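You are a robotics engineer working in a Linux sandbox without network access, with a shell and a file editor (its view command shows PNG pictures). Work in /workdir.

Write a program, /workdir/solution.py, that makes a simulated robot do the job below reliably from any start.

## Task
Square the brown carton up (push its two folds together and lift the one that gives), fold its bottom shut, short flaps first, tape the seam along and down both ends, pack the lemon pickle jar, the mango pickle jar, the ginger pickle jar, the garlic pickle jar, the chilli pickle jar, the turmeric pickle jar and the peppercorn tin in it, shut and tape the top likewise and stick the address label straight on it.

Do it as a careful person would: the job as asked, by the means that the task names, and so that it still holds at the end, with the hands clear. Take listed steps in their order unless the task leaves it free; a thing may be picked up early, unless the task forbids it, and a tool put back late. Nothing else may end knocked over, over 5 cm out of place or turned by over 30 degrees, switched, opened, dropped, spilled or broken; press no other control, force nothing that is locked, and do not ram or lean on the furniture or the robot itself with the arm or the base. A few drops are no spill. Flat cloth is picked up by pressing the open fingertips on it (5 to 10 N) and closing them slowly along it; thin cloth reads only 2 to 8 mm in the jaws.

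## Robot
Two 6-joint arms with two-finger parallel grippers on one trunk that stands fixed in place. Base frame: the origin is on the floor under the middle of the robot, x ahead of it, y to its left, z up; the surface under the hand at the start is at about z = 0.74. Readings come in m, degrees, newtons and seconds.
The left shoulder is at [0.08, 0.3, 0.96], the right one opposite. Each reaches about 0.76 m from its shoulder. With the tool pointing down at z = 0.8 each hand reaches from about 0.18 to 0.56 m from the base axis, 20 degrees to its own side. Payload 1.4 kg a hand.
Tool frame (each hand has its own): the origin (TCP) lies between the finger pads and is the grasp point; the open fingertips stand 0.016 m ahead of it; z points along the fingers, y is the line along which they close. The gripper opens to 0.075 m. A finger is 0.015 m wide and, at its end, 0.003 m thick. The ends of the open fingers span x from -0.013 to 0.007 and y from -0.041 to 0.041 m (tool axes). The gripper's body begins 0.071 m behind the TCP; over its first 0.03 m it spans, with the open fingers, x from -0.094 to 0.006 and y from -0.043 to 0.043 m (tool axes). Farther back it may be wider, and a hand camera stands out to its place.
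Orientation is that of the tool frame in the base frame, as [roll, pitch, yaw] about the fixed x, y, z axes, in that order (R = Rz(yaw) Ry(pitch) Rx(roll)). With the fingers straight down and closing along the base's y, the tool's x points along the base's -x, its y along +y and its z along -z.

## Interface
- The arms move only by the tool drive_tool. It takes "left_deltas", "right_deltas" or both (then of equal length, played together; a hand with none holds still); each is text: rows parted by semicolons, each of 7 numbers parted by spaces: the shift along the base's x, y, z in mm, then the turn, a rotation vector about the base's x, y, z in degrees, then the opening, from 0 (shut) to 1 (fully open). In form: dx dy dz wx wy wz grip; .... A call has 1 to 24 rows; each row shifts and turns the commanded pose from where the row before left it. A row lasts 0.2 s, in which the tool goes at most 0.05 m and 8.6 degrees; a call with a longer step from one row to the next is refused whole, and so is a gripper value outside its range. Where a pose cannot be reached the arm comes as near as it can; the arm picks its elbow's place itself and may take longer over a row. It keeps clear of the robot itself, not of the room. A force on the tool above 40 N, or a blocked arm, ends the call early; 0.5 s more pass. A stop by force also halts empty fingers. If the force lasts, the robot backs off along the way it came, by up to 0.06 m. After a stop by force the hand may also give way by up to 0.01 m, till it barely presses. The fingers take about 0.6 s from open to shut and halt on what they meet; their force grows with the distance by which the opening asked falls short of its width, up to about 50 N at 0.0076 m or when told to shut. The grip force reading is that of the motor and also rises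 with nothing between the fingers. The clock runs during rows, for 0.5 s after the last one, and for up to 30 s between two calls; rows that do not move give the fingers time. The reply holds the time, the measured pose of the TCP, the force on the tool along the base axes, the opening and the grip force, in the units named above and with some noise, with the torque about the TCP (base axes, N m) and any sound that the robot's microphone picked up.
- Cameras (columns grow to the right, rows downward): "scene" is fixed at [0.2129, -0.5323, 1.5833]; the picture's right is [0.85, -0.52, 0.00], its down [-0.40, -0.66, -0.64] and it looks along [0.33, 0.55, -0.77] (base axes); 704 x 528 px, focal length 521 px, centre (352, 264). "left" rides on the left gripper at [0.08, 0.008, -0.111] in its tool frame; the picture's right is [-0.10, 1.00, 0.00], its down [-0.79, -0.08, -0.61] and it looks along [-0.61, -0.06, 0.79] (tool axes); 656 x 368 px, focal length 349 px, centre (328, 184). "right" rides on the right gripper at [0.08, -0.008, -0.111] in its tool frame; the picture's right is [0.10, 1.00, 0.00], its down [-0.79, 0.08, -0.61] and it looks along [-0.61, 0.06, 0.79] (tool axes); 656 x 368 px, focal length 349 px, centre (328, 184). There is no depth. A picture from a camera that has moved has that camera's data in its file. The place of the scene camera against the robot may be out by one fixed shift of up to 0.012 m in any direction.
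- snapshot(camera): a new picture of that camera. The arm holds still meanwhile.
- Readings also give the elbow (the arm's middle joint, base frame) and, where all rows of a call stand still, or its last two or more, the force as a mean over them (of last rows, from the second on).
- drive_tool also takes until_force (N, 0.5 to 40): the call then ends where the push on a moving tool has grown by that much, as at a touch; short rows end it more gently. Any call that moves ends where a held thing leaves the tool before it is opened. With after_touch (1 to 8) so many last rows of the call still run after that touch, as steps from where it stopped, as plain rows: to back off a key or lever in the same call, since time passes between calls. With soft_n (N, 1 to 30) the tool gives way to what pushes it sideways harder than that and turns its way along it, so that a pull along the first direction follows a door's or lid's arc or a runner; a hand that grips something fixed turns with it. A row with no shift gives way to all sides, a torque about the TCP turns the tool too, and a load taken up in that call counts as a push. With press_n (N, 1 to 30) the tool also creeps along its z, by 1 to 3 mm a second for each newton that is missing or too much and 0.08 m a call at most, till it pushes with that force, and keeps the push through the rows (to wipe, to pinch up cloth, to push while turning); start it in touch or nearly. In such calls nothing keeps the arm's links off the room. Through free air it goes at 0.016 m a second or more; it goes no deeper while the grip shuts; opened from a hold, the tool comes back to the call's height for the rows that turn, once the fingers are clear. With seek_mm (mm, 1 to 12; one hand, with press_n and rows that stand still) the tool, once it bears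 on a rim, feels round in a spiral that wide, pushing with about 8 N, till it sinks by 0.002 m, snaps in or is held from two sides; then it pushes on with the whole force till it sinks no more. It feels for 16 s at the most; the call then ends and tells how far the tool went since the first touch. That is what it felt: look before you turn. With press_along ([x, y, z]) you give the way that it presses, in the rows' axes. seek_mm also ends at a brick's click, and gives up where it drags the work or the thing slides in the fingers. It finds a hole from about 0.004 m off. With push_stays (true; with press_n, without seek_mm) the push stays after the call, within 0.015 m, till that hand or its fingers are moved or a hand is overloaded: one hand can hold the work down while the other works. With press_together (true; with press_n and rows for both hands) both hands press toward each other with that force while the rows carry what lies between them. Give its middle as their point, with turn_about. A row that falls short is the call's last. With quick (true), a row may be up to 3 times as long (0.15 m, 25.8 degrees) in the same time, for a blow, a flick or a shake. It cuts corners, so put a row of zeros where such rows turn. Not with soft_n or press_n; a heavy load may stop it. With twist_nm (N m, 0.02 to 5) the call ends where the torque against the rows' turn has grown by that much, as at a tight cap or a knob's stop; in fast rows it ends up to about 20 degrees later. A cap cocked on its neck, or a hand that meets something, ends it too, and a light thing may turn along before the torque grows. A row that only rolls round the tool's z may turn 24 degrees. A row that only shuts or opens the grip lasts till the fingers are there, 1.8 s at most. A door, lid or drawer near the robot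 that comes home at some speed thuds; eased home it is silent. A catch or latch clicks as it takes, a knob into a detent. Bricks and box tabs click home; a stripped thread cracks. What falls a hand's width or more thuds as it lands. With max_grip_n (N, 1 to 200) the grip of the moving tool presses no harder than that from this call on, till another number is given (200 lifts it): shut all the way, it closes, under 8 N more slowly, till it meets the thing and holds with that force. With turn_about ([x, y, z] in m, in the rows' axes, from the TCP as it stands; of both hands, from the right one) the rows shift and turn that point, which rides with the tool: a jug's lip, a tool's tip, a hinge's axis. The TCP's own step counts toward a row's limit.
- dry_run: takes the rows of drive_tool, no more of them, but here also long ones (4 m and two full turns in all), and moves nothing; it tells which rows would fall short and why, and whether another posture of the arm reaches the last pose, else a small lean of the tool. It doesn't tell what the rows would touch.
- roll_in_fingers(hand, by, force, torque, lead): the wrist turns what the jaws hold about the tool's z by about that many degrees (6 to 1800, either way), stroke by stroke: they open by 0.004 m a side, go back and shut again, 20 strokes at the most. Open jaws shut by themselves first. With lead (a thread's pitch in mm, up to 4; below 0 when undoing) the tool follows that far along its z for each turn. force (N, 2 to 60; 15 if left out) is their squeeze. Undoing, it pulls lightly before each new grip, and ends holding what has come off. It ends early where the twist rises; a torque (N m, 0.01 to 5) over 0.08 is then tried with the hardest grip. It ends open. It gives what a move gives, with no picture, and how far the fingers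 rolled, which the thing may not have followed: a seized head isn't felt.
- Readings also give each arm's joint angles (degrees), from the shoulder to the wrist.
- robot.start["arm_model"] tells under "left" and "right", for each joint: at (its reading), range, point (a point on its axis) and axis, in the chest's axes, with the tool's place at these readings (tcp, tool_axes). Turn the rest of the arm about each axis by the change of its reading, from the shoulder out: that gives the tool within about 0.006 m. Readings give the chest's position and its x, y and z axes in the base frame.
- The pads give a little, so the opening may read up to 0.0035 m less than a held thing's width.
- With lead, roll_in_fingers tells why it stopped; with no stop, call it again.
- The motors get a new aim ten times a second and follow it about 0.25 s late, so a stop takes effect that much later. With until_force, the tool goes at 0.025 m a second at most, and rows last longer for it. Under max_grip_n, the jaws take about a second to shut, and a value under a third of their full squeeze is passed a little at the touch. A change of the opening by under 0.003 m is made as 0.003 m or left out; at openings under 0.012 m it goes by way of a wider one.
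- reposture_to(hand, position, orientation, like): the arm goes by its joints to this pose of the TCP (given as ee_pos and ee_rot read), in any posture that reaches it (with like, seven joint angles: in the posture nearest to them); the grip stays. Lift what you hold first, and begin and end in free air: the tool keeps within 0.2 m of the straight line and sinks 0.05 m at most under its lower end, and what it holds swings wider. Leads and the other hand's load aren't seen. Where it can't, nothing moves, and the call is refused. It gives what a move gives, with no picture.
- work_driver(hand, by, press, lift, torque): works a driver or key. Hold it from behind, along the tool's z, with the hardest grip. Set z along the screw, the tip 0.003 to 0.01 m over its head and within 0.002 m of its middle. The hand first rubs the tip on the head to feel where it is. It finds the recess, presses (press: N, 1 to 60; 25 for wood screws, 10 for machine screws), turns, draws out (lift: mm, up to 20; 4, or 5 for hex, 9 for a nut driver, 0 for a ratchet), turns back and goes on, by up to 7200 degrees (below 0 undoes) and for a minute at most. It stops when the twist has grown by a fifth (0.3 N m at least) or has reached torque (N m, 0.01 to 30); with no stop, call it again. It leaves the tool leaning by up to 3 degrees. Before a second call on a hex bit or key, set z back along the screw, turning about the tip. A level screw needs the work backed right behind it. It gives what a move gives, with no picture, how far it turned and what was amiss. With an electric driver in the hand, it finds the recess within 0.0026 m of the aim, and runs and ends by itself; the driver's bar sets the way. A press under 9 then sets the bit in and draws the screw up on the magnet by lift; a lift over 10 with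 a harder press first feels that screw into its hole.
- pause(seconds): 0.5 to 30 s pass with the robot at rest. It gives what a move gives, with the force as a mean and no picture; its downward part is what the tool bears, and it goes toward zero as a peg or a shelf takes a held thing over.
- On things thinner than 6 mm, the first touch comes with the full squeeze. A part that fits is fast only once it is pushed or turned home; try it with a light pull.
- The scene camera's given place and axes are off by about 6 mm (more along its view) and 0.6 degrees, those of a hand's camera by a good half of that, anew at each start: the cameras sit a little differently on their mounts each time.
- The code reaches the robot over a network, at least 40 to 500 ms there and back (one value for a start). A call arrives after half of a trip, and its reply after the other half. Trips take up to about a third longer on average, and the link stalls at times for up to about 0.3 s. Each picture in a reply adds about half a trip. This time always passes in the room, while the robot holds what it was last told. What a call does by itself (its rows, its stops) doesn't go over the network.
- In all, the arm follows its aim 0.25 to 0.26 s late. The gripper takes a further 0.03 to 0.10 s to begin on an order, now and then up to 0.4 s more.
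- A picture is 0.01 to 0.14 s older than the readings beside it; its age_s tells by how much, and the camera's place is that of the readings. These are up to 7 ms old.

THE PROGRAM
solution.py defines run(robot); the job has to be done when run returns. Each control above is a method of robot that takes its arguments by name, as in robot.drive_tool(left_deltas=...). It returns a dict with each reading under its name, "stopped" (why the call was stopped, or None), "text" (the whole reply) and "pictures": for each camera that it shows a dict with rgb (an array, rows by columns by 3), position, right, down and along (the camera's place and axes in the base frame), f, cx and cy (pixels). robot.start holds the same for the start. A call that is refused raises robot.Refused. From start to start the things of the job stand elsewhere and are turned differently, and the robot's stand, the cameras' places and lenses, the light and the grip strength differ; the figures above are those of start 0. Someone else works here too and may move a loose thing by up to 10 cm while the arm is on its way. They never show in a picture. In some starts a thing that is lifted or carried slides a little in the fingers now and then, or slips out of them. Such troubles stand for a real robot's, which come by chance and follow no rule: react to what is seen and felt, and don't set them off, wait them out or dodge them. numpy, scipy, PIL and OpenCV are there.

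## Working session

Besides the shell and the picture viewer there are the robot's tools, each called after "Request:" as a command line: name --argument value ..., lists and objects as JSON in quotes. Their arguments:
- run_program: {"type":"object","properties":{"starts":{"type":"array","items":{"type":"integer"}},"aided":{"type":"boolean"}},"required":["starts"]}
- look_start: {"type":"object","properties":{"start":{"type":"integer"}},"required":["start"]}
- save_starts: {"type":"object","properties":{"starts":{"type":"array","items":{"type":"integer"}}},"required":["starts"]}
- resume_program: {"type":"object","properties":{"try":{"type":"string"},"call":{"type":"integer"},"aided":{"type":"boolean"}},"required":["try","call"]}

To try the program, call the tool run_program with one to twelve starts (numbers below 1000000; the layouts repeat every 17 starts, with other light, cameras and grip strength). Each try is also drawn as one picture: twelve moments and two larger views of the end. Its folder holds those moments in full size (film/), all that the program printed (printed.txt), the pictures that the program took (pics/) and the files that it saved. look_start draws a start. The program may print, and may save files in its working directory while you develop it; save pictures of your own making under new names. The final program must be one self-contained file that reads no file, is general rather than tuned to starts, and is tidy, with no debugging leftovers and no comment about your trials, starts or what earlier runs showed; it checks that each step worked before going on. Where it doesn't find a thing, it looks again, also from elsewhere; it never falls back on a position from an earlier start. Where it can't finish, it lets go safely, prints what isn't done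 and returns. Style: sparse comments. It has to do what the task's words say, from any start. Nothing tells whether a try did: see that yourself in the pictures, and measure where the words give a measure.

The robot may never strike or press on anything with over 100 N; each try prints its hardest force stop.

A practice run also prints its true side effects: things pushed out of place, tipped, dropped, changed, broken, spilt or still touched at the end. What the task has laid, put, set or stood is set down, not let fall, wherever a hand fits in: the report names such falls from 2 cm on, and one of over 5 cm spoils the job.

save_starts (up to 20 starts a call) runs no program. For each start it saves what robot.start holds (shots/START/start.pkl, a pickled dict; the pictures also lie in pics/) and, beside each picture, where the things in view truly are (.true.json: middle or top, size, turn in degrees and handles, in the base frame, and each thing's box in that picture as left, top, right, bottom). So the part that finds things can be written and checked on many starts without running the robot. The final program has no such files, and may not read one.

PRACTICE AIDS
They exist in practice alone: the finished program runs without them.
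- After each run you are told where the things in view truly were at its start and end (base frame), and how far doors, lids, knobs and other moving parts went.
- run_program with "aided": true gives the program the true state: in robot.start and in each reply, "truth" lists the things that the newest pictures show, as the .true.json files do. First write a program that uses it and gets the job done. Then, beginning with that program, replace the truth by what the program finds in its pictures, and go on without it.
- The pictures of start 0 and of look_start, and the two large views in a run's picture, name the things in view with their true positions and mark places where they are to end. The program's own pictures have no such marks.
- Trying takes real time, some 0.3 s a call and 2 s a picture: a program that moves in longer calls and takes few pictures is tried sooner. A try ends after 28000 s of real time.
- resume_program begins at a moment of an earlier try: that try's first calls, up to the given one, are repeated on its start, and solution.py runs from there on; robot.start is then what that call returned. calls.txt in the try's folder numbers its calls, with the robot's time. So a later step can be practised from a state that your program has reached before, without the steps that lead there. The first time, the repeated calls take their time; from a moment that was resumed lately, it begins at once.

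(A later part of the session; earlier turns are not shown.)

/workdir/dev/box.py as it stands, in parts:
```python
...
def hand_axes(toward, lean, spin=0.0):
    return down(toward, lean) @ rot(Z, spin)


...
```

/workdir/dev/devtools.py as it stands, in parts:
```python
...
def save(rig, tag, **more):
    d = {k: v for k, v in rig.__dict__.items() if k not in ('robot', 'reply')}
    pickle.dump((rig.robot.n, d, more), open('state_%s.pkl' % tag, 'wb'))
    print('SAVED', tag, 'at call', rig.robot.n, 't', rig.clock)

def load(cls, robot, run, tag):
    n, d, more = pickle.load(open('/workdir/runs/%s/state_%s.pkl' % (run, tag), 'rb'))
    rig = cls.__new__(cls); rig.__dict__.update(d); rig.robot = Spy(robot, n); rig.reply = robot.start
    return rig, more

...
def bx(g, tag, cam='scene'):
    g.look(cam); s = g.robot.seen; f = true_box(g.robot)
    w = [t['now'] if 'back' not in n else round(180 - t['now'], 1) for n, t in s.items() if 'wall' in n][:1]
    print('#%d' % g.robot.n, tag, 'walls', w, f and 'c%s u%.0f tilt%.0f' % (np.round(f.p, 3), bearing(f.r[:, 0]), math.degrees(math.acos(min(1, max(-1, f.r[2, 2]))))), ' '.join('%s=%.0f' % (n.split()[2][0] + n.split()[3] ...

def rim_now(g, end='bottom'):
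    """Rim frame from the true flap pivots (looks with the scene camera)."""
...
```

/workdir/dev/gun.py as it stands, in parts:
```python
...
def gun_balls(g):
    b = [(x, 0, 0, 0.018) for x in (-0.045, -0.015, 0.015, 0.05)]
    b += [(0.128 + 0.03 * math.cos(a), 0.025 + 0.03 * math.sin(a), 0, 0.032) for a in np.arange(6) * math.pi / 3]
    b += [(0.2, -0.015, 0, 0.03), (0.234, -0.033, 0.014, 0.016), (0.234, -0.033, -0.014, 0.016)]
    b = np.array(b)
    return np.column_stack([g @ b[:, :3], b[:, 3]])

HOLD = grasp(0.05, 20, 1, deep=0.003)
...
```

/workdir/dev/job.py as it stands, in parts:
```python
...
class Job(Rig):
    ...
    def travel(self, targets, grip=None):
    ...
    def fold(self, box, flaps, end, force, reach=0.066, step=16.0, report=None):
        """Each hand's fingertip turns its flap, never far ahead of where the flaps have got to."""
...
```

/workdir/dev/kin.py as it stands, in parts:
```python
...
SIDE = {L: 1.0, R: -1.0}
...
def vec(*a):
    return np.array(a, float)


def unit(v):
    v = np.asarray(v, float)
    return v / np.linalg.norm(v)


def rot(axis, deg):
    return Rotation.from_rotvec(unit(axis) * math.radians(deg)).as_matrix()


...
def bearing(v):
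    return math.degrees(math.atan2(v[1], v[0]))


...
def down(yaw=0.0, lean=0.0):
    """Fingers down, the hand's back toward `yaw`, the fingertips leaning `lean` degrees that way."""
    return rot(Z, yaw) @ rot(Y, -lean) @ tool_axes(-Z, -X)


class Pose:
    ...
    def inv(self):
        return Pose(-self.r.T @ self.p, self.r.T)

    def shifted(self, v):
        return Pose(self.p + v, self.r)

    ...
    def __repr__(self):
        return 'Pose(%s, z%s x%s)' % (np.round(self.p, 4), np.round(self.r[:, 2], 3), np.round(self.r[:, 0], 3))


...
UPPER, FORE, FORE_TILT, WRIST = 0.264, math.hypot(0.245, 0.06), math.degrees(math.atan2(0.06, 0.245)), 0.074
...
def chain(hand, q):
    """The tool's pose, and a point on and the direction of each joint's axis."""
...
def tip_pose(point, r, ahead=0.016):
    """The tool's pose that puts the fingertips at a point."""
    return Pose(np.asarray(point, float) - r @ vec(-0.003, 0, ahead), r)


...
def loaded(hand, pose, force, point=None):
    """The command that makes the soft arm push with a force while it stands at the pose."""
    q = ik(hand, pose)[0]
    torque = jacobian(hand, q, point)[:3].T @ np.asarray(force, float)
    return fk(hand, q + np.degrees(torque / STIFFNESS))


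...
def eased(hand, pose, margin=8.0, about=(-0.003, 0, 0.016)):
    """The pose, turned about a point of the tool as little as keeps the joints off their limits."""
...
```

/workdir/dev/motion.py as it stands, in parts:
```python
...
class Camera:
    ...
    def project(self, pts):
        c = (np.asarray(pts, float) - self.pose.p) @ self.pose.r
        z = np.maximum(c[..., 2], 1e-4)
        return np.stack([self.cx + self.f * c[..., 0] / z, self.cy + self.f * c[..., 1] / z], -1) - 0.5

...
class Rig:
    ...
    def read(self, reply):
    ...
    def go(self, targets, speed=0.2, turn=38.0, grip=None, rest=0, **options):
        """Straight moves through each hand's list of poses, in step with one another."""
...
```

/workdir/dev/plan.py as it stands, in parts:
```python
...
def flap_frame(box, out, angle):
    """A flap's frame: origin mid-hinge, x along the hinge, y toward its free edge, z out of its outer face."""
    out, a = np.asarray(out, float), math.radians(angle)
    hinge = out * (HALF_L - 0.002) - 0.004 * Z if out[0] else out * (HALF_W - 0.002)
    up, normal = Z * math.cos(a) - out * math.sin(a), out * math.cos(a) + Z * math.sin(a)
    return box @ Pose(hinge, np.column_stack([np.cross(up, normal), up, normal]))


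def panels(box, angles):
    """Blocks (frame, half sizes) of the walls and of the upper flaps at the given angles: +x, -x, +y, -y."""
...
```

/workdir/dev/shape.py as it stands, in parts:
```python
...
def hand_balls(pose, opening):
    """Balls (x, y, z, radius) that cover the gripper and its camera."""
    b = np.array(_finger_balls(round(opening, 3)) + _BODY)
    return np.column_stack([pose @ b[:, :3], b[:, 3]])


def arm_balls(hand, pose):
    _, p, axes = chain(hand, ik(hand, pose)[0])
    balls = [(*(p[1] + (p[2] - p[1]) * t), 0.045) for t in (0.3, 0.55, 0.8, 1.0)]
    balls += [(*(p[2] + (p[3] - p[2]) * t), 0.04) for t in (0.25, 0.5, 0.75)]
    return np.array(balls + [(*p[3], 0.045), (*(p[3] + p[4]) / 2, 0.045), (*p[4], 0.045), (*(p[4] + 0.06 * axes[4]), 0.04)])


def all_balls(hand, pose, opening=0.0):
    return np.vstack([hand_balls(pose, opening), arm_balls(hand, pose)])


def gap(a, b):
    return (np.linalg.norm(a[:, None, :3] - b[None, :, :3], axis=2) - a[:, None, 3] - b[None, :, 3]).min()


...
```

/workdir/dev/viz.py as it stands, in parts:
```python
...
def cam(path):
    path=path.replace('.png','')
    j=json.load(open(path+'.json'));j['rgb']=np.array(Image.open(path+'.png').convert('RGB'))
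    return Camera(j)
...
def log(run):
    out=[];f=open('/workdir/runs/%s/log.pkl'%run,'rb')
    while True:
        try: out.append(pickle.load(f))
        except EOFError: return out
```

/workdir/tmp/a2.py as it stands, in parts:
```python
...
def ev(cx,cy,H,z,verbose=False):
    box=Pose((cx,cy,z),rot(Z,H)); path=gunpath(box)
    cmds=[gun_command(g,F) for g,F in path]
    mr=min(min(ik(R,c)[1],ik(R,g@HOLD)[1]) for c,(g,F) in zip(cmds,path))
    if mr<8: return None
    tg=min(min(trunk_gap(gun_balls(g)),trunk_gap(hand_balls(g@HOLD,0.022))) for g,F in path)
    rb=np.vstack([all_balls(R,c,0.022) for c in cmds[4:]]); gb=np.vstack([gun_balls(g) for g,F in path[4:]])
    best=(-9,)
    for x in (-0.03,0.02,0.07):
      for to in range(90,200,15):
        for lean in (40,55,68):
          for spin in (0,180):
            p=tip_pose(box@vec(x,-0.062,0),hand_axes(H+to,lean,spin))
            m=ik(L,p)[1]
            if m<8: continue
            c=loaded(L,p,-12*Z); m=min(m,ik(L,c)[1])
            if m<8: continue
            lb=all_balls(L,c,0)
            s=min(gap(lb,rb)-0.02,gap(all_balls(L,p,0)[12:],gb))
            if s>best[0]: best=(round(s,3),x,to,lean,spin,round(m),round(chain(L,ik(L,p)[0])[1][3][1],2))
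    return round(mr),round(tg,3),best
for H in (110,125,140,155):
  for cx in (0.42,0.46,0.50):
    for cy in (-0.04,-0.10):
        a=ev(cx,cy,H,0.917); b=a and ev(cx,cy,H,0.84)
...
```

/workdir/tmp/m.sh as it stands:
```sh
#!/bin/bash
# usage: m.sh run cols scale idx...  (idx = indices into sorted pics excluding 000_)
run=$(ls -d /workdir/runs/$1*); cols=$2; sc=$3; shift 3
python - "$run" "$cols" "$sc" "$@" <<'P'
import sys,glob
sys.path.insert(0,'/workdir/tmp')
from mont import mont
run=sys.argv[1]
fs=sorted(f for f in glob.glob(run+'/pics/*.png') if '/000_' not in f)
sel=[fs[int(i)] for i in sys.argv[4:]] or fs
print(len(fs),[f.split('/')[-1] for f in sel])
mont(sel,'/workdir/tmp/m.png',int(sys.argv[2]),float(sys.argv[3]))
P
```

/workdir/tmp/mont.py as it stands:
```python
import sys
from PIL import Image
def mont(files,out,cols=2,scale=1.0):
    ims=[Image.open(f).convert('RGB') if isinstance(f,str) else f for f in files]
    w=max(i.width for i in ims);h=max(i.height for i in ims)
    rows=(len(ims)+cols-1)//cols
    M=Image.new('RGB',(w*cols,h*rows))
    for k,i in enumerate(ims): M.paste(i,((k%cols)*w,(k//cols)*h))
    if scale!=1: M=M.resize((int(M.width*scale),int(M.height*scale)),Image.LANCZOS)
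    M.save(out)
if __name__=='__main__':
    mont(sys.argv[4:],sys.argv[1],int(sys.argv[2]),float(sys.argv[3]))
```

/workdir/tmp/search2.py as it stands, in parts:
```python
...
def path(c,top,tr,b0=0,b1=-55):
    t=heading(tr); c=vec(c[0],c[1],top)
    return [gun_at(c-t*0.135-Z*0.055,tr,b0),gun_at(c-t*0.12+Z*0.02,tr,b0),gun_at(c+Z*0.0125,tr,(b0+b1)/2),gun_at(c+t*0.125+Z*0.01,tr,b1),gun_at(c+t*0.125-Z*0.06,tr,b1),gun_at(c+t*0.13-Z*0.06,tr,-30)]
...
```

View /workdir/tmp/m.png

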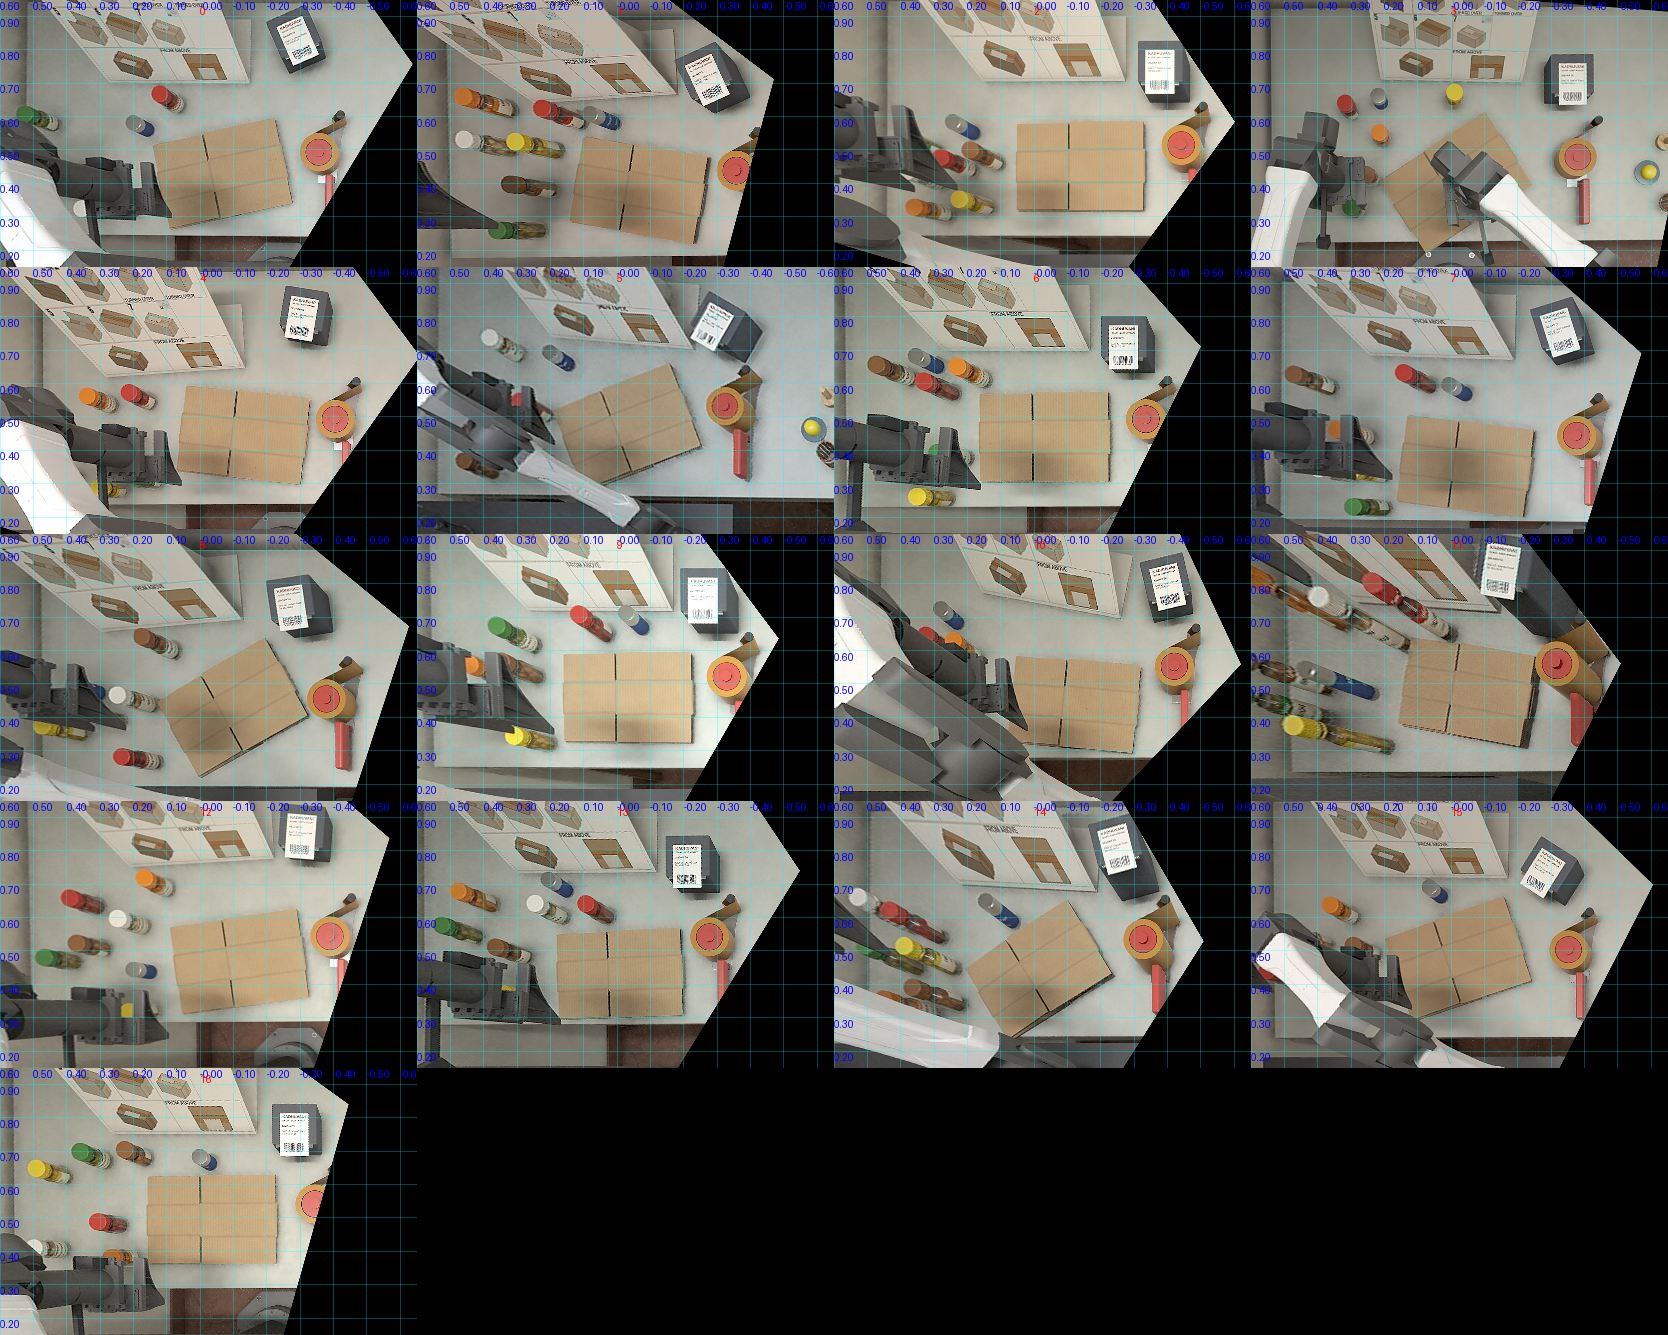

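```bash
cd /workdir; cat > tmp/a1.py <<'E'
import sys; sys.path.insert(0,'/workdir/dev')
from job import *
import pickle
np.set_printoptions(precision=3,suppress=True,linewidth=170)
n,d,m=pickle.load(open('runs/047_start6/state_end.pkl','rb'))
P=d['pose']
a=all_balls(L,P[L],0);b=gun_balls(P[R]@HOLD.inv())
D=np.linalg.norm(a[:,None,:3]-b[None,:,:3],axis=2)-a[:,None,3]-b[None,:,3]
i,j=np.unravel_index(D.argmin(),D.shape); print(D.min(),i-len(a),j,a[i],b[j])
for h in (L,R): print(h,ik(h,P[h])[0].round(),chain(h,ik(h,P[h])[0])[1][1:5].round(3).tolist(),P[h].p)
E
python tmp/a1.py; ls runs/047_start6/film runs/047_start6/pics; python - <<'E'
import sys,glob; sys.path.insert(0,'/workdir/tmp')
from mont import mont
f=sorted(glob.glob('/workdir/runs/047_start6/film/*'))
mont(f[-2:],'/workdir/tmp/m.png',2,0.8)
E
```

```text
0.028338797122098205 -46 12 [0.457 0.053 0.938 0.003] [0.421 0.024 0.945 0.016]
left [ -9.  47.  76.  63. -61. -83.] [[0.08, 0.297, 0.96], [0.27, 0.266, 1.14], [0.505, 0.229, 1.056], [0.497, 0.23, 0.982]] [0.461 0.067 0.941]
right [ 69.  11.  97.   2. -45. -29.] [[0.067, -0.281, 0.96], [0.085, -0.233, 1.219], [0.174, 0.002, 1.2], [0.198, 0.067, 1.174]] [0.352 0.098 1.103]
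runs/047_start6/film:
00_307s.png
01_307s.png
02_324s.png
03_324s.png
04_324s.png
05_324s.png
06_334s.png
07_334s.png
08_342s.png
09_342s.png
10_350s.png
11_350s.png

runs/047_start6/pics:
283_scene.json
283_scene.png
288_scene.json
288_scene.png
292_scene.json
292_scene.png
```

View /workdir/tmp/m.png

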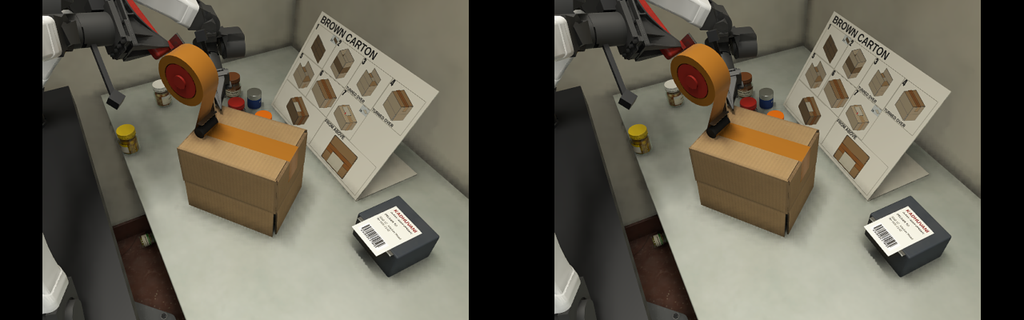

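```bash
cd /workdir; cat > tmp/a1.py <<'E'
import sys; sys.path.insert(0,'/workdir/dev')
from job import *
from viz import *
import pickle
ims=[]
for run,pic in (('047_start6','292_scene'),('045_start6','291_scene')):
    n,d,m=pickle.load(open('runs/%s/state_end.pkl'%run,'rb')); P=d['pose']
    c=cam('runs/%s/pics/%s'%(run,pic)); im=Image.fromarray(c.rgb).resize((1408,1056)); dr=ImageDraw.Draw(im)
    for B,col in ((arm_balls(L,P[L]),(0,255,0)),(gun_balls(P[R]@HOLD.inv()),(0,255,255)),(hand_balls(P[R],.022)[-16:],(255,0,255))):
        for b in B:
            u=c.project(b[:3])*2; r=2*c.f*b[3]/((b[:3]-c.pose.p)@c.pose.r[:,2]); dr.ellipse([u[0]-r,u[1]-r,u[0]+r,u[1]+r],outline=col)
    ims.append(im.crop((0,0,800,560)))
M=Image.new('RGB',(1600,560)); M.paste(ims[0],(0,0)); M.paste(ims[1],(800,0)); M.save('tmp/m.png')
E
python tmp/a1.py
```

```text
(no output)
```

View /workdir/tmp/m.png

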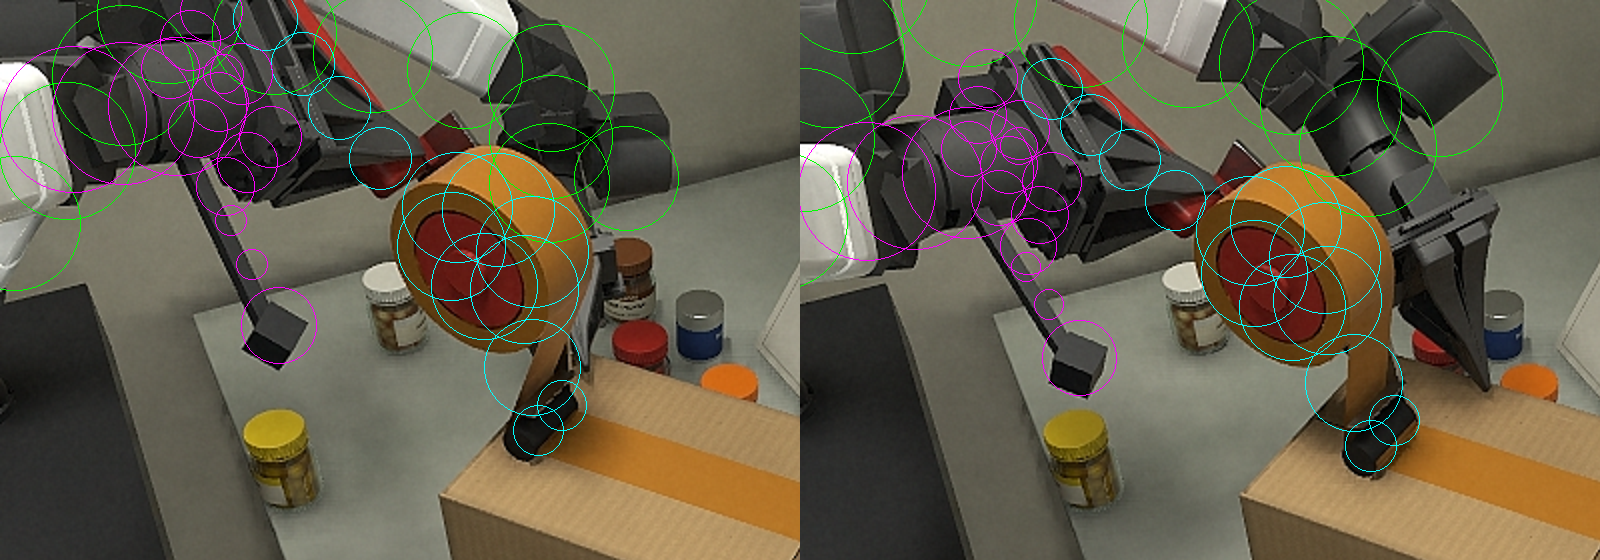

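```bash
cd /workdir; python - <<'E'
import re
s=open('dev/shape.py').read()
s=s.replace("""    balls += [(*(p[2] + (p[3] - p[2]) * t), 0.04) for t in (0.25, 0.5, 0.75)]
""","""    knee = p[2] + (p[3] - p[2]) @ rot(axes[2], FORE_TILT) * 0 + 0.06 * np.cross(rot(axes[2], FORE_TILT) @ unit(p[3] - p[2]), axes[2])
    balls += [(*(knee + (p[3] - knee) * t), 0.04) for t in (0.15, 0.45, 0.75)]
""").replace(" + (p[3] - p[2]) @ rot(axes[2], FORE_TILT) * 0","")
open('dev/shape.py','w').write(s)
s=open('dev/gun.py').read()
s=s.replace("b = [(x, 0, 0, 0.018) for x in (-0.045, -0.015, 0.015, 0.05)]","b = [(x, 0, 0.15 * (x - 0.09), 0.022) for x in (-0.05, -0.015, 0.015, 0.05)]")
open('dev/gun.py','w').write(s)
E
python - <<'E'
import sys; sys.path.insert(0,'/workdir/dev')
from job import *
import pickle
np.set_printoptions(precision=3,suppress=True,linewidth=170)
for run in ('047','045'):
    n,d,m=pickle.load(open('/workdir/runs/%s_start6/state_end.pkl'%run,'rb')); P=d['pose'];A=d['aim']
    print(gap(arm_balls(L,P[L]),gun_balls(P[R]@HOLD.inv())),gap(all_balls(L,A[L]),all_balls(R,A[R],.022)),arm_balls(L,P[L])[3:8,:3].tolist().__repr__()[:0], arm_balls(L,P[L])[3:8,2], (P[R]@HOLD.inv()).r[:,2])
E
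cat runs/029*/solution.py; cat runs/019*/solution.py
```

```text
0.03256324988585731 0.06519666185754847  [1.14  1.17  1.13  1.089 1.056] [-0.806 -0.592 -0.007]
-0.0037766809391793638 0.02998819310774091  [1.182 1.217 1.183 1.148 1.119] [-0.81  -0.586  0.001]
import sys; sys.path.insert(0,'/workdir/dev')
from job import *
from devtools import *
def run(robot):
    g=Job(Spy(robot,61))
    g.place(L,g.pose[L]); g.place(R,tip_pose(vec(0.3,-0.45,0.9),down(0,10)))
    bx(g,'start'); f=true_box(g.robot)
    tube=Pose(f.p,rot(Z,bearing(f.r[:,2])))
    g.blocks={'box':(tube,vec(0.13,0.115,0.085))}
    spot=Pose((0.42,-0.0,0.916),rot(Z,115))
    a,b,c=tipped(tube,spot,bend=22)
    print([round(ik(L,p)[1]) for p in [a]+b+c])
    back=a.shifted(vec(-0.05,-0.05,0.005))
    g.travel({L:back},grip={L:0.9}); bx(g,'back')
    g.go({L:a},speed=0.1,rest=1); bx(g,'at')
    g.go({L:b[0]},grip={L:0},speed=0.03,rest=2); bx(g,'shut')
    g.go({L:b[1:]},speed=0.12,turn=25,rest=1); bx(g,'up')
    g.go({L:c},speed=0.08,turn=25,rest=1); bx(g,'down'); save(g,'down')
    g.jaws({L:0.4}); g.go({L:c[-1].shifted(-0.06*c[-1].r[:,2])}); bx(g,'free'); save(g,'up')
    box=rim_now(g); print(box)
    g.blocks={'box':(box,vec(0.115,0.085,0.085))}
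    A=(-30,-10,10,25,40,70,100,125,140); P={}
    for h in (L,R):
        out=X*SIDE[h]
        steps=[(flap_frame(box,out,a)@vec(0,0.06,0.008),panels(box,(max(a,0),max(a,0),0,0))+[beyond(box.p,box.r@-out)]) for a in A]
        P[h]=choose(h,steps)
        P[h]=[loaded(h,p,-flap_frame(box,out,a).r[:,2]*np.clip(a*0.06,0,2.5)) for p,a in zip(P[h],A)]
    g.travel({h:P[h][0].shifted(box.r@X*SIDE[h]*0.02) for h in P},grip={L:0,R:0}); bx(g,'far')
    save(g,'far')
    for k,a in enumerate(A):
        g.go({h:P[h][k] for h in P},speed=0.08,rest=1); bx(g,'fold %d'%a); print('   F',np.round(g.force[L],1),np.round(g.force[R],1),[np.round((g.pose[h].p-g.aim[h].p)*1000) for h in P])
    save(g,'in')
    g.go({h:P[h][3].shifted(Z*0.01) for h in (L,R)},speed=0.1); bx(g,'free'); bx(g,'free'); save(g,'short')
import sys; sys.path.insert(0,'/workdir/dev')
from motion import *
from devtools import *
def run(robot):
    g,m=load(Rig,robot,'016_start6','80'); p=m['p']
    tipr=p[R]@vec(-0.003,-0.0375,0.016)
    def at(th,lean,press):
        t=math.radians(th); r=0.16
        return p[R].turned(rot(Y,-25*(25-lean)/20)@rot(X,lean-25),tipr).shifted((0,r*(1-math.cos(t)),r*math.sin(t)-press))
    def arc(a,b,la,lb,press):
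        n=max(2,int(abs(b-a)/4))
        g.go({R:[at(a+(b-a)*(i+1)/n,la+(lb-la)*(i+1)/n,press) for i in range(n)]},rest=2,speed=0.12); show(g,'th%d'%b,[R]); ang(g,'th%d'%b)
    arc(80,100,25,5,0.006); g.look(R)
    g.go({L:[g.aim[L].shifted((0,0.03,0.12)),g.aim[L].shifted((-0.05,0.12,0.22))]})
    ang(g,'left off')
    save(g,'100',p=p)
    arc(100,125,5,5,0.006); arc(125,145,5,5,0.004); g.look(R)
    save(g,'145',p=p)
    arc(145,100,5,5,-0.005)
    g.go({R:g.aim[R].shifted((0,-0.1,0.04))}); ang(g,'free')
    g.call('pause',seconds=10); ang(g,'rest')
```

```bash
cd /workdir; python - <<'E'
s=open('tmp/a2.py').read()
s=s.replace("gap(lb,rb)-0.02","gap(lb,rb)-0.03").replace("gap(all_balls(L,p,0)[12:],gb))","gap(arm_balls(L,p),gb)-0.01,gap(hand_balls(p,0)[12:],gb)+0.03)")
s=s.replace("round(s,3)","float(round(s,3))").replace("round(tg,3)","float(round(tg,3))").replace(",round(chain(L,ik(L,p)[0])[1][3][1],2)","")
s=s.replace("(110,125,140,155)","(135,143,151,159)").replace("(0.42,0.46,0.50)","(0.43,0.46,0.49)").replace("(-0.04,-0.10)","(-0.02,-0.06,-0.10)").replace("-52","-50")
open('tmp/a2.py','w').write(s)
E
python tmp/a2.py
```

```text
135 0.43 -0.02 (29, 0.082, (0.008, 0.07, 135, 68, 0, 23)) | (29, 0.014, (0.02, 0.07, 135, 55, 0, 36))
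135 0.43 -0.06 (30, 0.082, (0.018, 0.07, 135, 68, 0, 26)) | (30, 0.014, (0.034, 0.07, 135, 68, 0, 26))
135 0.43 -0.1 (30, 0.082, (0.03, 0.07, 135, 68, 0, 29)) | (30, 0.014, (0.042, 0.07, 120, 68, 0, 21))
135 0.46 -0.02 (33, 0.094, (0.008, 0.07, 135, 40, 180, 14)) | (33, 0.041, (0.022, 0.07, 135, 68, 0, 22))
135 0.46 -0.06 (34, 0.094, (0.014, 0.07, 135, 68, 0, 25)) | (34, 0.041, (0.028, 0.07, 135, 68, 0, 25))
135 0.46 -0.1 (35, 0.094, (0.025, 0.07, 135, 68, 0, 28)) | (35, 0.041, (0.034, 0.07, 135, 68, 0, 28))
135 0.49 -0.02 (26, 0.111, (0.002, 0.07, 135, 40, 180, 14)) | (37, 0.069, (0.022, 0.07, 135, 40, 180, 14))
135 0.49 -0.06 (27, 0.111, (0.011, 0.07, 135, 40, 180, 8)) | (38, 0.069, (0.026, 0.07, 135, 40, 180, 8))
135 0.49 -0.1 (26, 0.111, (0.02, 0.07, 120, 68, 180, 20)) | (36, 0.069, (0.028, 0.07, 135, 68, 0, 27))
143 0.43 -0.02 (35, 0.081, (0.028, 0.07, 135, 68, 0, 28)) | (35, 0.01, (0.035, 0.07, 135, 68, 0, 28))
143 0.43 -0.06 (34, 0.081, (0.046, 0.07, 120, 68, 0, 22)) | (34, 0.01, (0.051, 0.07, 120, 68, 0, 22))
143 0.43 -0.1 (30, 0.081, (0.066, 0.07, 120, 68, 0, 25)) | (26, 0.01, (0.066, 0.07, 120, 68, 0, 25))
143 0.46 -0.02 (24, 0.091, (0.024, 0.07, 135, 68, 0, 27)) | (38, 0.035, (0.039, 0.07, 135, 68, 0, 27))
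143 0.46 -0.06 (25, 0.091, (0.044, 0.07, 120, 68, 0, 22)) | (34, 0.035, (0.055, 0.07, 120, 68, 0, 22))
143 0.46 -0.1 (23, 0.091, (0.063, 0.07, 120, 68, 0, 24)) | (28, 0.035, (0.066, 0.07, 120, 68, 0, 24))
143 0.49 -0.02 (12, 0.107, (0.021, 0.07, 135, 68, 0, 27)) | (31, 0.054, (0.034, 0.07, 135, 68, 0, 27))
143 0.49 -0.06 (13, 0.107, (0.036, 0.07, 120, 68, 180, 17)) | (32, 0.054, (0.049, 0.07, 120, 68, 0, 21))
143 0.49 -0.1 (11, 0.107, (0.059, 0.07, 120, 68, 0, 23)) | (30, 0.054, (0.066, 0.07, 120, 68, 0, 23))
151 0.43 -0.02 (22, 0.081, (0.06, 0.07, 120, 68, 0, 24)) | (32, 0.009, (0.058, 0.07, 120, 68, 0, 24))
151 0.43 -0.06 (22, 0.081, (0.078, -0.03, 105, 68, 180, 20)) | (25, 0.009, (0.074, -0.03, 105, 68, 180, 20))
151 0.43 -0.1 (20, 0.081, (0.1, -0.03, 105, 68, 180, 10)) | (16, 0.009, (0.1, -0.03, 105, 68, 180, 10))
151 0.46 -0.02 (10, 0.09, (0.058, 0.07, 120, 68, 0, 23)) | (29, 0.032, (0.06, 0.07, 120, 68, 0, 23))
151 0.46 -0.06 (10, 0.09, (0.068, 0.02, 120, 68, 0, 27)) | (26, 0.032, (0.071, 0.02, 120, 68, 0, 27))
151 0.46 -0.1 (8, 0.09, (0.077, -0.03, 120, 68, 0, 31)) | (17, 0.032, (0.094, -0.03, 105, 68, 180, 9))
```

```bash
cd /workdir; for r in 030 031 032 033 034 035; do echo == $r; grep -h "load(" runs/${r}_start6/solution.py | cut -c1-90; grep -h -B1 SAVED runs/${r}_start6/printed.txt | grep -v '^--' | cut -c1-130; done; cat runs/040*/solution.py; python - <<'E'
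import sys; sys.path.insert(0,'/workdir/dev')
from viz import *
seen={}
for n,name,a,r in log('030_start6'):
    for t in r.get('truth',[]): seen[t['name']]=t
for n,t in seen.items():
    if 'flap' in n or 'inside' in n: print(n,t.get('size'),t.get('now'))
E
```

```text
== 030
    g,_=load(Job,robot,'029_start6','up')
#88 far walls [89.9] c[ 0.406 -0.003  0.869] u117 tilt180 bb=-1 fb=0 lb=-0 rb=-0 rt=-0 
SAVED far at call 88 t 140.9
   F [-2.3  0.9  1.2] [-4.6 -0.4  1.6] [array([ 14., -12.,  14.]), array([-5., 12.,  9.])]
SAVED in at call 106 t 157.7
#109 free walls [89.1] c[ 0.407 -0.003  0.869] u117 tilt180 bb=-1 fb=0 lb=68 rb=76 
SAVED short at call 109 t 160.1
== 031
    g,_=load(Job,robot,'030_start6','short')
== 032
    g,_=load(Job,robot,'030_start6','short')
#119 free walls [90.0] c[ 0.408 -0.005  0.869] u118 tilt180 bb=-1 fb=0 ft=0 lb=84 lt=1 rb=89 rt=-0 
SAVED short at call 119 t 175.6
#125 far walls [90.0] c[ 0.409 -0.004  0.869] u118 tilt180 bb=-1 bt=1 fb=0 ft=0 lb=84 rb=89 
SAVED far at call 125 t 187.5
   F [5.  3.8 2.2] [-3.2 -0.9  8.5] [array([38., 13., 11.]), array([ 2., -5., 26.])]
SAVED in at call 137 t 198.5
#139 free walls [88.5] c[ 0.38  -0.02   0.869] u128 tilt180 bb=1 fb=48 lb=88 rb=89 
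SAVED long at call 139 t 201.3
== 033
    g,_=load(Job,robot,'032_start6','short')
== 034
  [145 drive_tool] stopped in row 1 (right hand): the force on the tool passed its limit at 40 N (the readings are from after the 
SAVED moved at call 145 t 213.2
#149 far walls [87.6] c[ 0.445 -0.033  0.869] u122 tilt180 bb=1 fb=0 ft=0 lb=89 rb=94 rt=-0 
SAVED far at call 149 t 222.6
   F [10.7  6.4  7.1] [-10.8  -5.7  16.8] [array([62., 17., 26.]), array([-32., -14.,  12.])]
SAVED in at call 161 t 233.7
#163 free walls [91.2] c[ 0.435 -0.037  0.893] u124 tilt179 bb=4 fb=2 ft=-0 lb=89 rb=94 rt=-0 
SAVED long at call 163 t 236.1
== 035
#139 moved walls [87.6] c[ 0.456 -0.036  0.869] u125 tilt180 bb=2 fb=0 lb=89 rb=94 
SAVED moved at call 140 t 202.5
#144 far walls [87.6] c[ 0.454 -0.036  0.869] u124 tilt179 bb=2 fb=0 ft=1 lb=89 rb=94 
SAVED far at call 144 t 206.7
False
SAVED in at call 176 t 229.8
#178 free walls [87.8] c[ 0.471 -0.029  0.869] u124 tilt180 bb=34 fb=7 lb=89 rb=94 
SAVED long at call 178 t 232.4
import sys; sys.path.insert(0,'/workdir/dev')
from job import *
from devtools import *
def run(robot):
    g,_=load(Job,robot,'036_start6','far')
    box=rim_now(g)
    flaps={}; seam=bearing(box.r[:,0])
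    for h,axes in ((L,hand_axes(seam+150,55,0)),(R,down(seam-78,48))):
        out=-Y*SIDE[h]; along=np.sign(flap_frame(box,out,0).r[:,0]@box.r[:,0])*0.02
        flaps[h]=(out,along,lambda a,axes=axes:axes)
    def on(h,a,r,off=0.004,F=0):
        o,s,x=flaps[h]; n=flap_frame(box,o,a).r[:,2]
        return loaded(h,eased(h,tip_pose(flap_frame(box,o,a)@vec(s,r,off),x(a)),14),-F*unit(n+0.5*Z))
    g.go({h:on(h,0,0.068,0.02) for h in flaps},speed=0.1,rest=1)
    def rep(aim,now,push):
        print('    ',round(aim),[(round(now[h]),round(push[h],1)) for h in (L,R)])
    print(g.fold(box,flaps,60,lambda a:np.interp(a,(0,12,90),(0,9,8)),report=rep)); bx(g,'sym')
    keep=dict(g.aim)
    for h in (R,L):
        g.go({h:[on(h,72,0.06,F=9),on(h,90,0.056,F=11)]},speed=0.06,rest=5); bx(g,'shut')
        g.go({h:on(h,58,0.062,F=3)},speed=0.08)
    g.go({h:[on(h,58,0.062,F=1),on(h,40,0.066,0.01),on(h,10,0.09,0.01)] for h in flaps},speed=0.1); bx(g,'free')
    box=rim_now(g); seam=bearing(box.r[:,0]); g.blocks={'a%d'%i:b for i,b in enumerate(panels(box,(90,90,48,48)))}
    G=Pose((0.34,-0.387,0.769)); N=grasp(0.015,0,0,deep=0.008)
    g.travel({R:(G@N).shifted((0,0,0.08))},grip={R:1})
    hold=tip_pose(box@vec(0.075,0,0.002),down(seam+180,30))
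    g.travel({L:hold.shifted(0.08*Z)},grip={L:1}); bx(g,'over'); save(g,'over',box=box); print(box.inv()@g.tip(L)); g.look(L)
    hold=hold.shifted((g.aim[L].p-g.pose[L].p)*(1,1,0))
    g.go({L:[hold.shifted(0.035*Z),loaded(L,hold.shifted(0.015*Z),-8*Z),loaded(L,hold,-18*Z)]},speed=0.05,rest=2); bx(g,'hold'); print(box.inv()@g.tip(L)); g.look(L)
    save(g,'hold',box=box)
    g.go({R:G@N},rest=2); g.jaws({R:0})
    G2=Pose((0.40,-0.45,0.769),rot(Z,55))
    g.go({R:[(G@N).shifted((0,0,0.03)),(G2@N).shifted((0,0,0.03))]},speed=0.12,rest=1)
    g.go({R:[(G2@N).shifted((0,0,0.003))]},speed=0.06,rest=2)
    g.jaws({R:0.7}); g.go({R:(G2@N).shifted((0,0,0.07))})
    V=grasp(0.05,20,1,deep=0.008)
    g.swing({R:(G2@V).shifted((0,0,0.07))}); g.look('scene'); t=g.robot.seen.get('red tape gun')
    G2=Pose(t['handles'][0],rot(Z,t['yaw']))
    g.go({R:G2@V},rest=2); g.jaws({R:0}); show(g,'shut',[R])
    g.go({R:(G2@V).shifted((0,0,0.16))},speed=0.1,rest=1)
    box=rim_now(g); seam=bearing(box.r[:,0])
    T=gun_command(gun_at(box@vec(-0.17,0,-0.04),seam,0))
    g.swing({R:[T.shifted(vec(0,-0.06,0.04)),T]}); gs(g,'upright',box,(R,'scene'))
    save(g,'upright',box=box)
brown carton inside [0.208, 0.148] None
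brown carton back bottom flap None -1.0
brown carton left bottom flap None 68.0
brown carton front bottom flap None 0.4
brown carton right bottom flap None 75.8
brown carton left top flap None 1.2
brown carton right top flap None -0.0
```

```bash
cd /workdir; cat > solution.py <<'E'
import sys; sys.path.insert(0,'/workdir/dev')
from job import *
from devtools import *
def run(robot):
    g,_=load(Job,robot,'030_start6','short')
    box=rim_now(g); seam=bearing(box.r[:,0])
    g.blocks={'a%d'%i:b for i,b in enumerate(panels(box,(68,76,0,0)))}
    flaps={}
    for h,axes in ((L,hand_axes(seam+150,55,0)),(R,down(seam-78,48))):
        out=-Y*SIDE[h]; along=np.sign(flap_frame(box,out,0).r[:,0]@box.r[:,0])*0.02
        flaps[h]=(out,along,lambda a,axes=axes:axes)
    def on(h,a,r,off=0.004,F=0):
        o,s,x=flaps[h]; n=flap_frame(box,o,a).r[:,2]
        return loaded(h,eased(h,tip_pose(flap_frame(box,o,a)@vec(s,r,off),x(a)),14),-F*unit(n+0.5*Z))
    g.go({h:g.aim[h].shifted(0.05*Z) for h in (L,R)})
    for h in (L,R): g.travel({h:on(h,0,0.072,0.035)})
    g.go({h:on(h,0,0.07,0.02) for h in flaps},speed=0.1,rest=1); bx(g,'far'); save(g,'far')
    def rep(aim,now,push):
        bx(g,'   %d %s'%(round(aim),[(round(now[h]),round(push[h],1)) for h in (L,R)]))
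    print(g.fold(box,flaps,60,lambda a:np.interp(a,(0,12,90),(0,9,8)),report=rep)); bx(g,'sym')
E
```

```text
(no output)
```

Request:
resume_program --try "030_start6" --call 109 --aided true

```text
start 6: the program ran to its end; ended at 196 s after 43 calls; force stops 0; side effects: pc mango on the floor; pc carton back bottom is still touched; pc carton front bottom is still touched; pc mango was dropped, not set down; picture: runs/048_start6/film.png
truly, at the start (base frame, m): brown carton middle [0.435, 0.03, 0.742], turned -90.0 degrees; lemon pickle jar middle [0.26, 0.24, 0.775], turned -124.0 degrees; brown carton inside top [0.393, 0.03, 0.823], turned -90.0 degrees; mango pickle jar middle [0.376, 0.186, 0.775], turned -51.0 degrees; ginger pickle jar middle [0.609, 0.344, 0.775], turned -44.0 degrees; garlic pickle jar middle [0.402, 0.403, 0.775], turned 85.0 degrees; chilli pickle jar middle [0.565, 0.22, 0.775], turned 149.0 degrees; turmeric pickle jar middle [0.604, 0.131, 0.775], turned -24.0 degrees; peppercorn tin middle [0.643, 0.263, 0.766], turned 78.0 degrees; address label middle [0.65, -0.31, 0.815], turned -90.0 degrees; brown carton back bottom flap middle [0.346, -0.13, 0.751], turned to 0.0 degrees (shut 90.0, open 0.0); brown carton front bottom flap middle [0.346, 0.03, 0.742], turned to 0.0 degrees (shut 90.0, open 0.0); brown carton left bottom flap middle [0.35, 0.06, 0.748], turned to 0.0 degrees (shut 90.0, open 0.0); brown carton right bottom flap middle [0.35, -0.16, 0.745], turned to -0.0 degrees (shut 90.0, open 0.0); brown carton back wall middle [0.435, -0.13, 0.751], turned to 178.0 degrees (shut 90.0, open 0.0); brown carton left wall middle [0.435, 0.06, 0.748], turned to 2.0 degrees (shut 90.0, open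 0.0)
truly, at the end (base frame, m): brown carton middle [0.333, -0.042, 0.869], turned -65.0 degrees; lemon pickle jar middle [0.26, 0.24, 0.775], turned -124.0 degrees; brown carton inside top [0.407, -0.008, 0.911], turned -65.0 degrees; mango pickle jar middle [0.23, 0.473, 0.025], turned -90.0 degrees; ginger pickle jar middle [0.609, 0.344, 0.775], turned -44.0 degrees; garlic pickle jar middle [0.402, 0.403, 0.775], turned 85.0 degrees; chilli pickle jar middle [0.565, 0.22, 0.775], turned 149.0 degrees; turmeric pickle jar middle [0.604, 0.131, 0.775], turned -24.0 degrees; peppercorn tin middle [0.643, 0.263, 0.766], turned 78.0 degrees; address label middle [0.65, -0.31, 0.815], turned -90.0 degrees; brown carton front bottom flap middle [0.337, -0.041, 0.958], turned to 5.9 degrees (shut 90.0, open 0.0); brown carton back bottom flap middle [0.476, 0.022, 0.957], turned to 8.6 degrees (shut 90.0, open 0.0); brown carton left bottom flap middle [0.376, 0.058, 0.927], turned to 69.5 degrees (shut 90.0, open 0.0); brown carton back wall middle [0.482, 0.025, 0.869], turned to 90.6 degrees (shut 90.0, open 0.0); brown carton right bottom flap middle [0.438, -0.074, 0.923], turned to 76.1 degrees (shut 90.0, open 0.0); brown carton left wall middle [0.36, 0.093, 0.869], turned to 89.4 degrees (shut 90.0, open 0.0)
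truly, parts that move: brown carton back bottom flap turns from 90 (shut) to 0 (open) degrees: 0 at the start, -8.8 to 8.6 on the way, 8.6 at the end; brown carton front bottom flap turns from 90 (shut) to 0 (open) degrees: 0 at the start, 0 to 5.9 on the way, 5.9 at the end; brown carton left bottom flap turns from 90 (shut) to 0 (open) degrees: 0 at the start, 0 to 128 on the way, 69.5 at the end; brown carton right bottom flap turns from 90 (shut) to 0 (open) degrees: -0 at the start, -0 to 139.9 on the way, 76.1 at the end; brown carton back wall turns from 90 (shut) to 0 (open) degrees: 178 at the start, 45 to 178 on the way, 90.6 at the end; brown carton left wall turns from 90 (shut) to 0 (open) degrees: 2 at the start, 2 to 135 on the way, 89.4 at the end; brown carton left top flap turns from 90 (shut) to 0 (open) degrees: 0 at the start, 0 to 1.2 on the way, 1.2 at the end; brown carton front top flap turns from 90 (shut) to 0 (open) degrees: 0 at the start, 0 to 0 on the way, 0 at the end
#115 far walls [89.1] c[ 0.407 -0.003  0.869] u117 tilt180 bb=-1 fb=0 lb=68 rb=76 
SAVED far at call 115 t 169.1
#117    -2 [(-4, 0.3), (-6, 0.4)] walls [89.1] c[ 0.407 -0.003  0.869] u117 tilt180 bb=-1 fb=0 lb=68 rb=76 
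#119    10 [(8, 0.5), (7, 0.7)] walls [89.4] c[ 0.409 -0.006  0.87 ] u115 tilt180 bb=8 fb=5 lb=68 rb=76 
#121    23 [(10, 1.9), (10, 2.0)] walls [89.4] c[ 0.41  -0.006  0.869] u115 tilt180 bb=8 fb=5 lb=68 rb=76 
#123    26 [(12, 3.2), (7, 3.8)] walls [89.4] c[ 0.408 -0.008  0.869] u115 tilt180 bb=8 fb=5 lb=68 rb=76 
#125    23 [(13, 4.3), (7, 5.0)] walls [89.4] c[ 0.407 -0.009  0.869] u115 tilt180 bb=8 fb=5 lb=68 rb=76 
#127    23 [(13, 5.0), (7, 5.0)] walls [89.4] c[ 0.407 -0.009  0.869] u115 tilt180 bb=8 fb=5 lb=68 rb=76 
#129    23 [(13, 5.0), (7, 5.0)] walls [89.4] c[ 0.407 -0.009  0.869] u115 tilt180 bb=8 fb=6 lb=68 rb=76 
#131    23 [(13, 5.0), (7, 5.0)] walls [89.4] c[ 0.407 -0.009  0.869] u115 tilt180 bb=8 fb=6 lb=68 rb=76 
#133    23 [(13, 5.0), (7, 5.0)] walls [89.4] c[ 0.407 -0.009  0.869] u115 tilt180 bb=8 fb=6 lb=69 rb=76 
#135    23 [(13, 5.0), (7, 5.0)] walls [89.4] c[ 0.407 -0.009  0.869] u115 tilt180 bb=8 fb=6 lb=69 rb=76 
#137    23 [(13, 5.0), (7, 5.0)] walls [89.4] c[ 0.407 -0.009  0.869] u115 tilt180 bb=8 fb=6 lb=69 rb=76 
#139    23 [(13, 5.0), (7, 5.0)] walls [89.4] c[ 0.408 -0.008  0.869] u114 tilt180 bb=8 fb=6 lb=69 rb=76 
#141    23 [(13, 5.0), (7, 5.0)] walls [89.4] c[ 0.408 -0.008  0.869] u114 tilt180 bb=8 fb=6 lb=69 rb=76 
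#143    23 [(14, 5.0), (7, 5.0)] walls [89.4] c[ 0.407 -0.009  0.869] u115 tilt180 bb=8 fb=6 lb=69 rb=76 
#145    23 [(14, 5.0), (7, 5.0)] walls [89.4] c[ 0.407 -0.009  0.869] u115 tilt180 bb=8 fb=6 lb=69 rb=76 
#147    23 [(14, 5.0), (7, 5.0)] walls [89.4] c[ 0.407 -0.009  0.869] u115 tilt180 bb=8 fb=6 lb=69 rb=76 
#149    23 [(14, 5.0), (7, 5.0)] walls [89.4] c[ 0.407 -0.009  0.869] u115 tilt180 bb=8 fb=6 lb=69 rb=76 
#151    23 [(14, 5.0), (7, 5.0)] walls [89.4] c[ 0.407 -0.009  0.869] u115 tilt180 bb=9 fb=6 lb=70 rb=76 
False
#152 sym walls [89.4] c[ 0.407 -0.009  0.869] u115 tilt180 bb=9 fb=6 lb=70 rb=76
```

```bash
cd /workdir; cat runs/048_start6/printed.txt | cut -c1-170 | head -n 14; tmp/m.sh 048 3 0.7 1 4 -1
```

```text
#115 far walls [89.1] c[ 0.407 -0.003  0.869] u117 tilt180 bb=-1 fb=0 lb=68 rb=76 
SAVED far at call 115 t 169.1
#117    -2 [(-4, 0.3), (-6, 0.4)] walls [89.1] c[ 0.407 -0.003  0.869] u117 tilt180 bb=-1 fb=0 lb=68 rb=76 
#119    10 [(8, 0.5), (7, 0.7)] walls [89.4] c[ 0.409 -0.006  0.87 ] u115 tilt180 bb=8 fb=5 lb=68 rb=76 
#121    23 [(10, 1.9), (10, 2.0)] walls [89.4] c[ 0.41  -0.006  0.869] u115 tilt180 bb=8 fb=5 lb=68 rb=76 
#123    26 [(12, 3.2), (7, 3.8)] walls [89.4] c[ 0.408 -0.008  0.869] u115 tilt180 bb=8 fb=5 lb=68 rb=76 
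#125    23 [(13, 4.3), (7, 5.0)] walls [89.4] c[ 0.407 -0.009  0.869] u115 tilt180 bb=8 fb=5 lb=68 rb=76 
#127    23 [(13, 5.0), (7, 5.0)] walls [89.4] c[ 0.407 -0.009  0.869] u115 tilt180 bb=8 fb=5 lb=68 rb=76 
#129    23 [(13, 5.0), (7, 5.0)] walls [89.4] c[ 0.407 -0.009  0.869] u115 tilt180 bb=8 fb=6 lb=68 rb=76 
#131    23 [(13, 5.0), (7, 5.0)] walls [89.4] c[ 0.407 -0.009  0.869] u115 tilt180 bb=8 fb=6 lb=68 rb=76 
#133    23 [(13, 5.0), (7, 5.0)] walls [89.4] c[ 0.407 -0.009  0.869] u115 tilt180 bb=8 fb=6 lb=69 rb=76 
#135    23 [(13, 5.0), (7, 5.0)] walls [89.4] c[ 0.407 -0.009  0.869] u115 tilt180 bb=8 fb=6 lb=69 rb=76 
#137    23 [(13, 5.0), (7, 5.0)] walls [89.4] c[ 0.407 -0.009  0.869] u115 tilt180 bb=8 fb=6 lb=69 rb=76 
#139    23 [(13, 5.0), (7, 5.0)] walls [89.4] c[ 0.408 -0.008  0.869] u114 tilt180 bb=8 fb=6 lb=69 rb=76 
22 ['134_scene.png', '143_scene.png', '176_scene.png']
```

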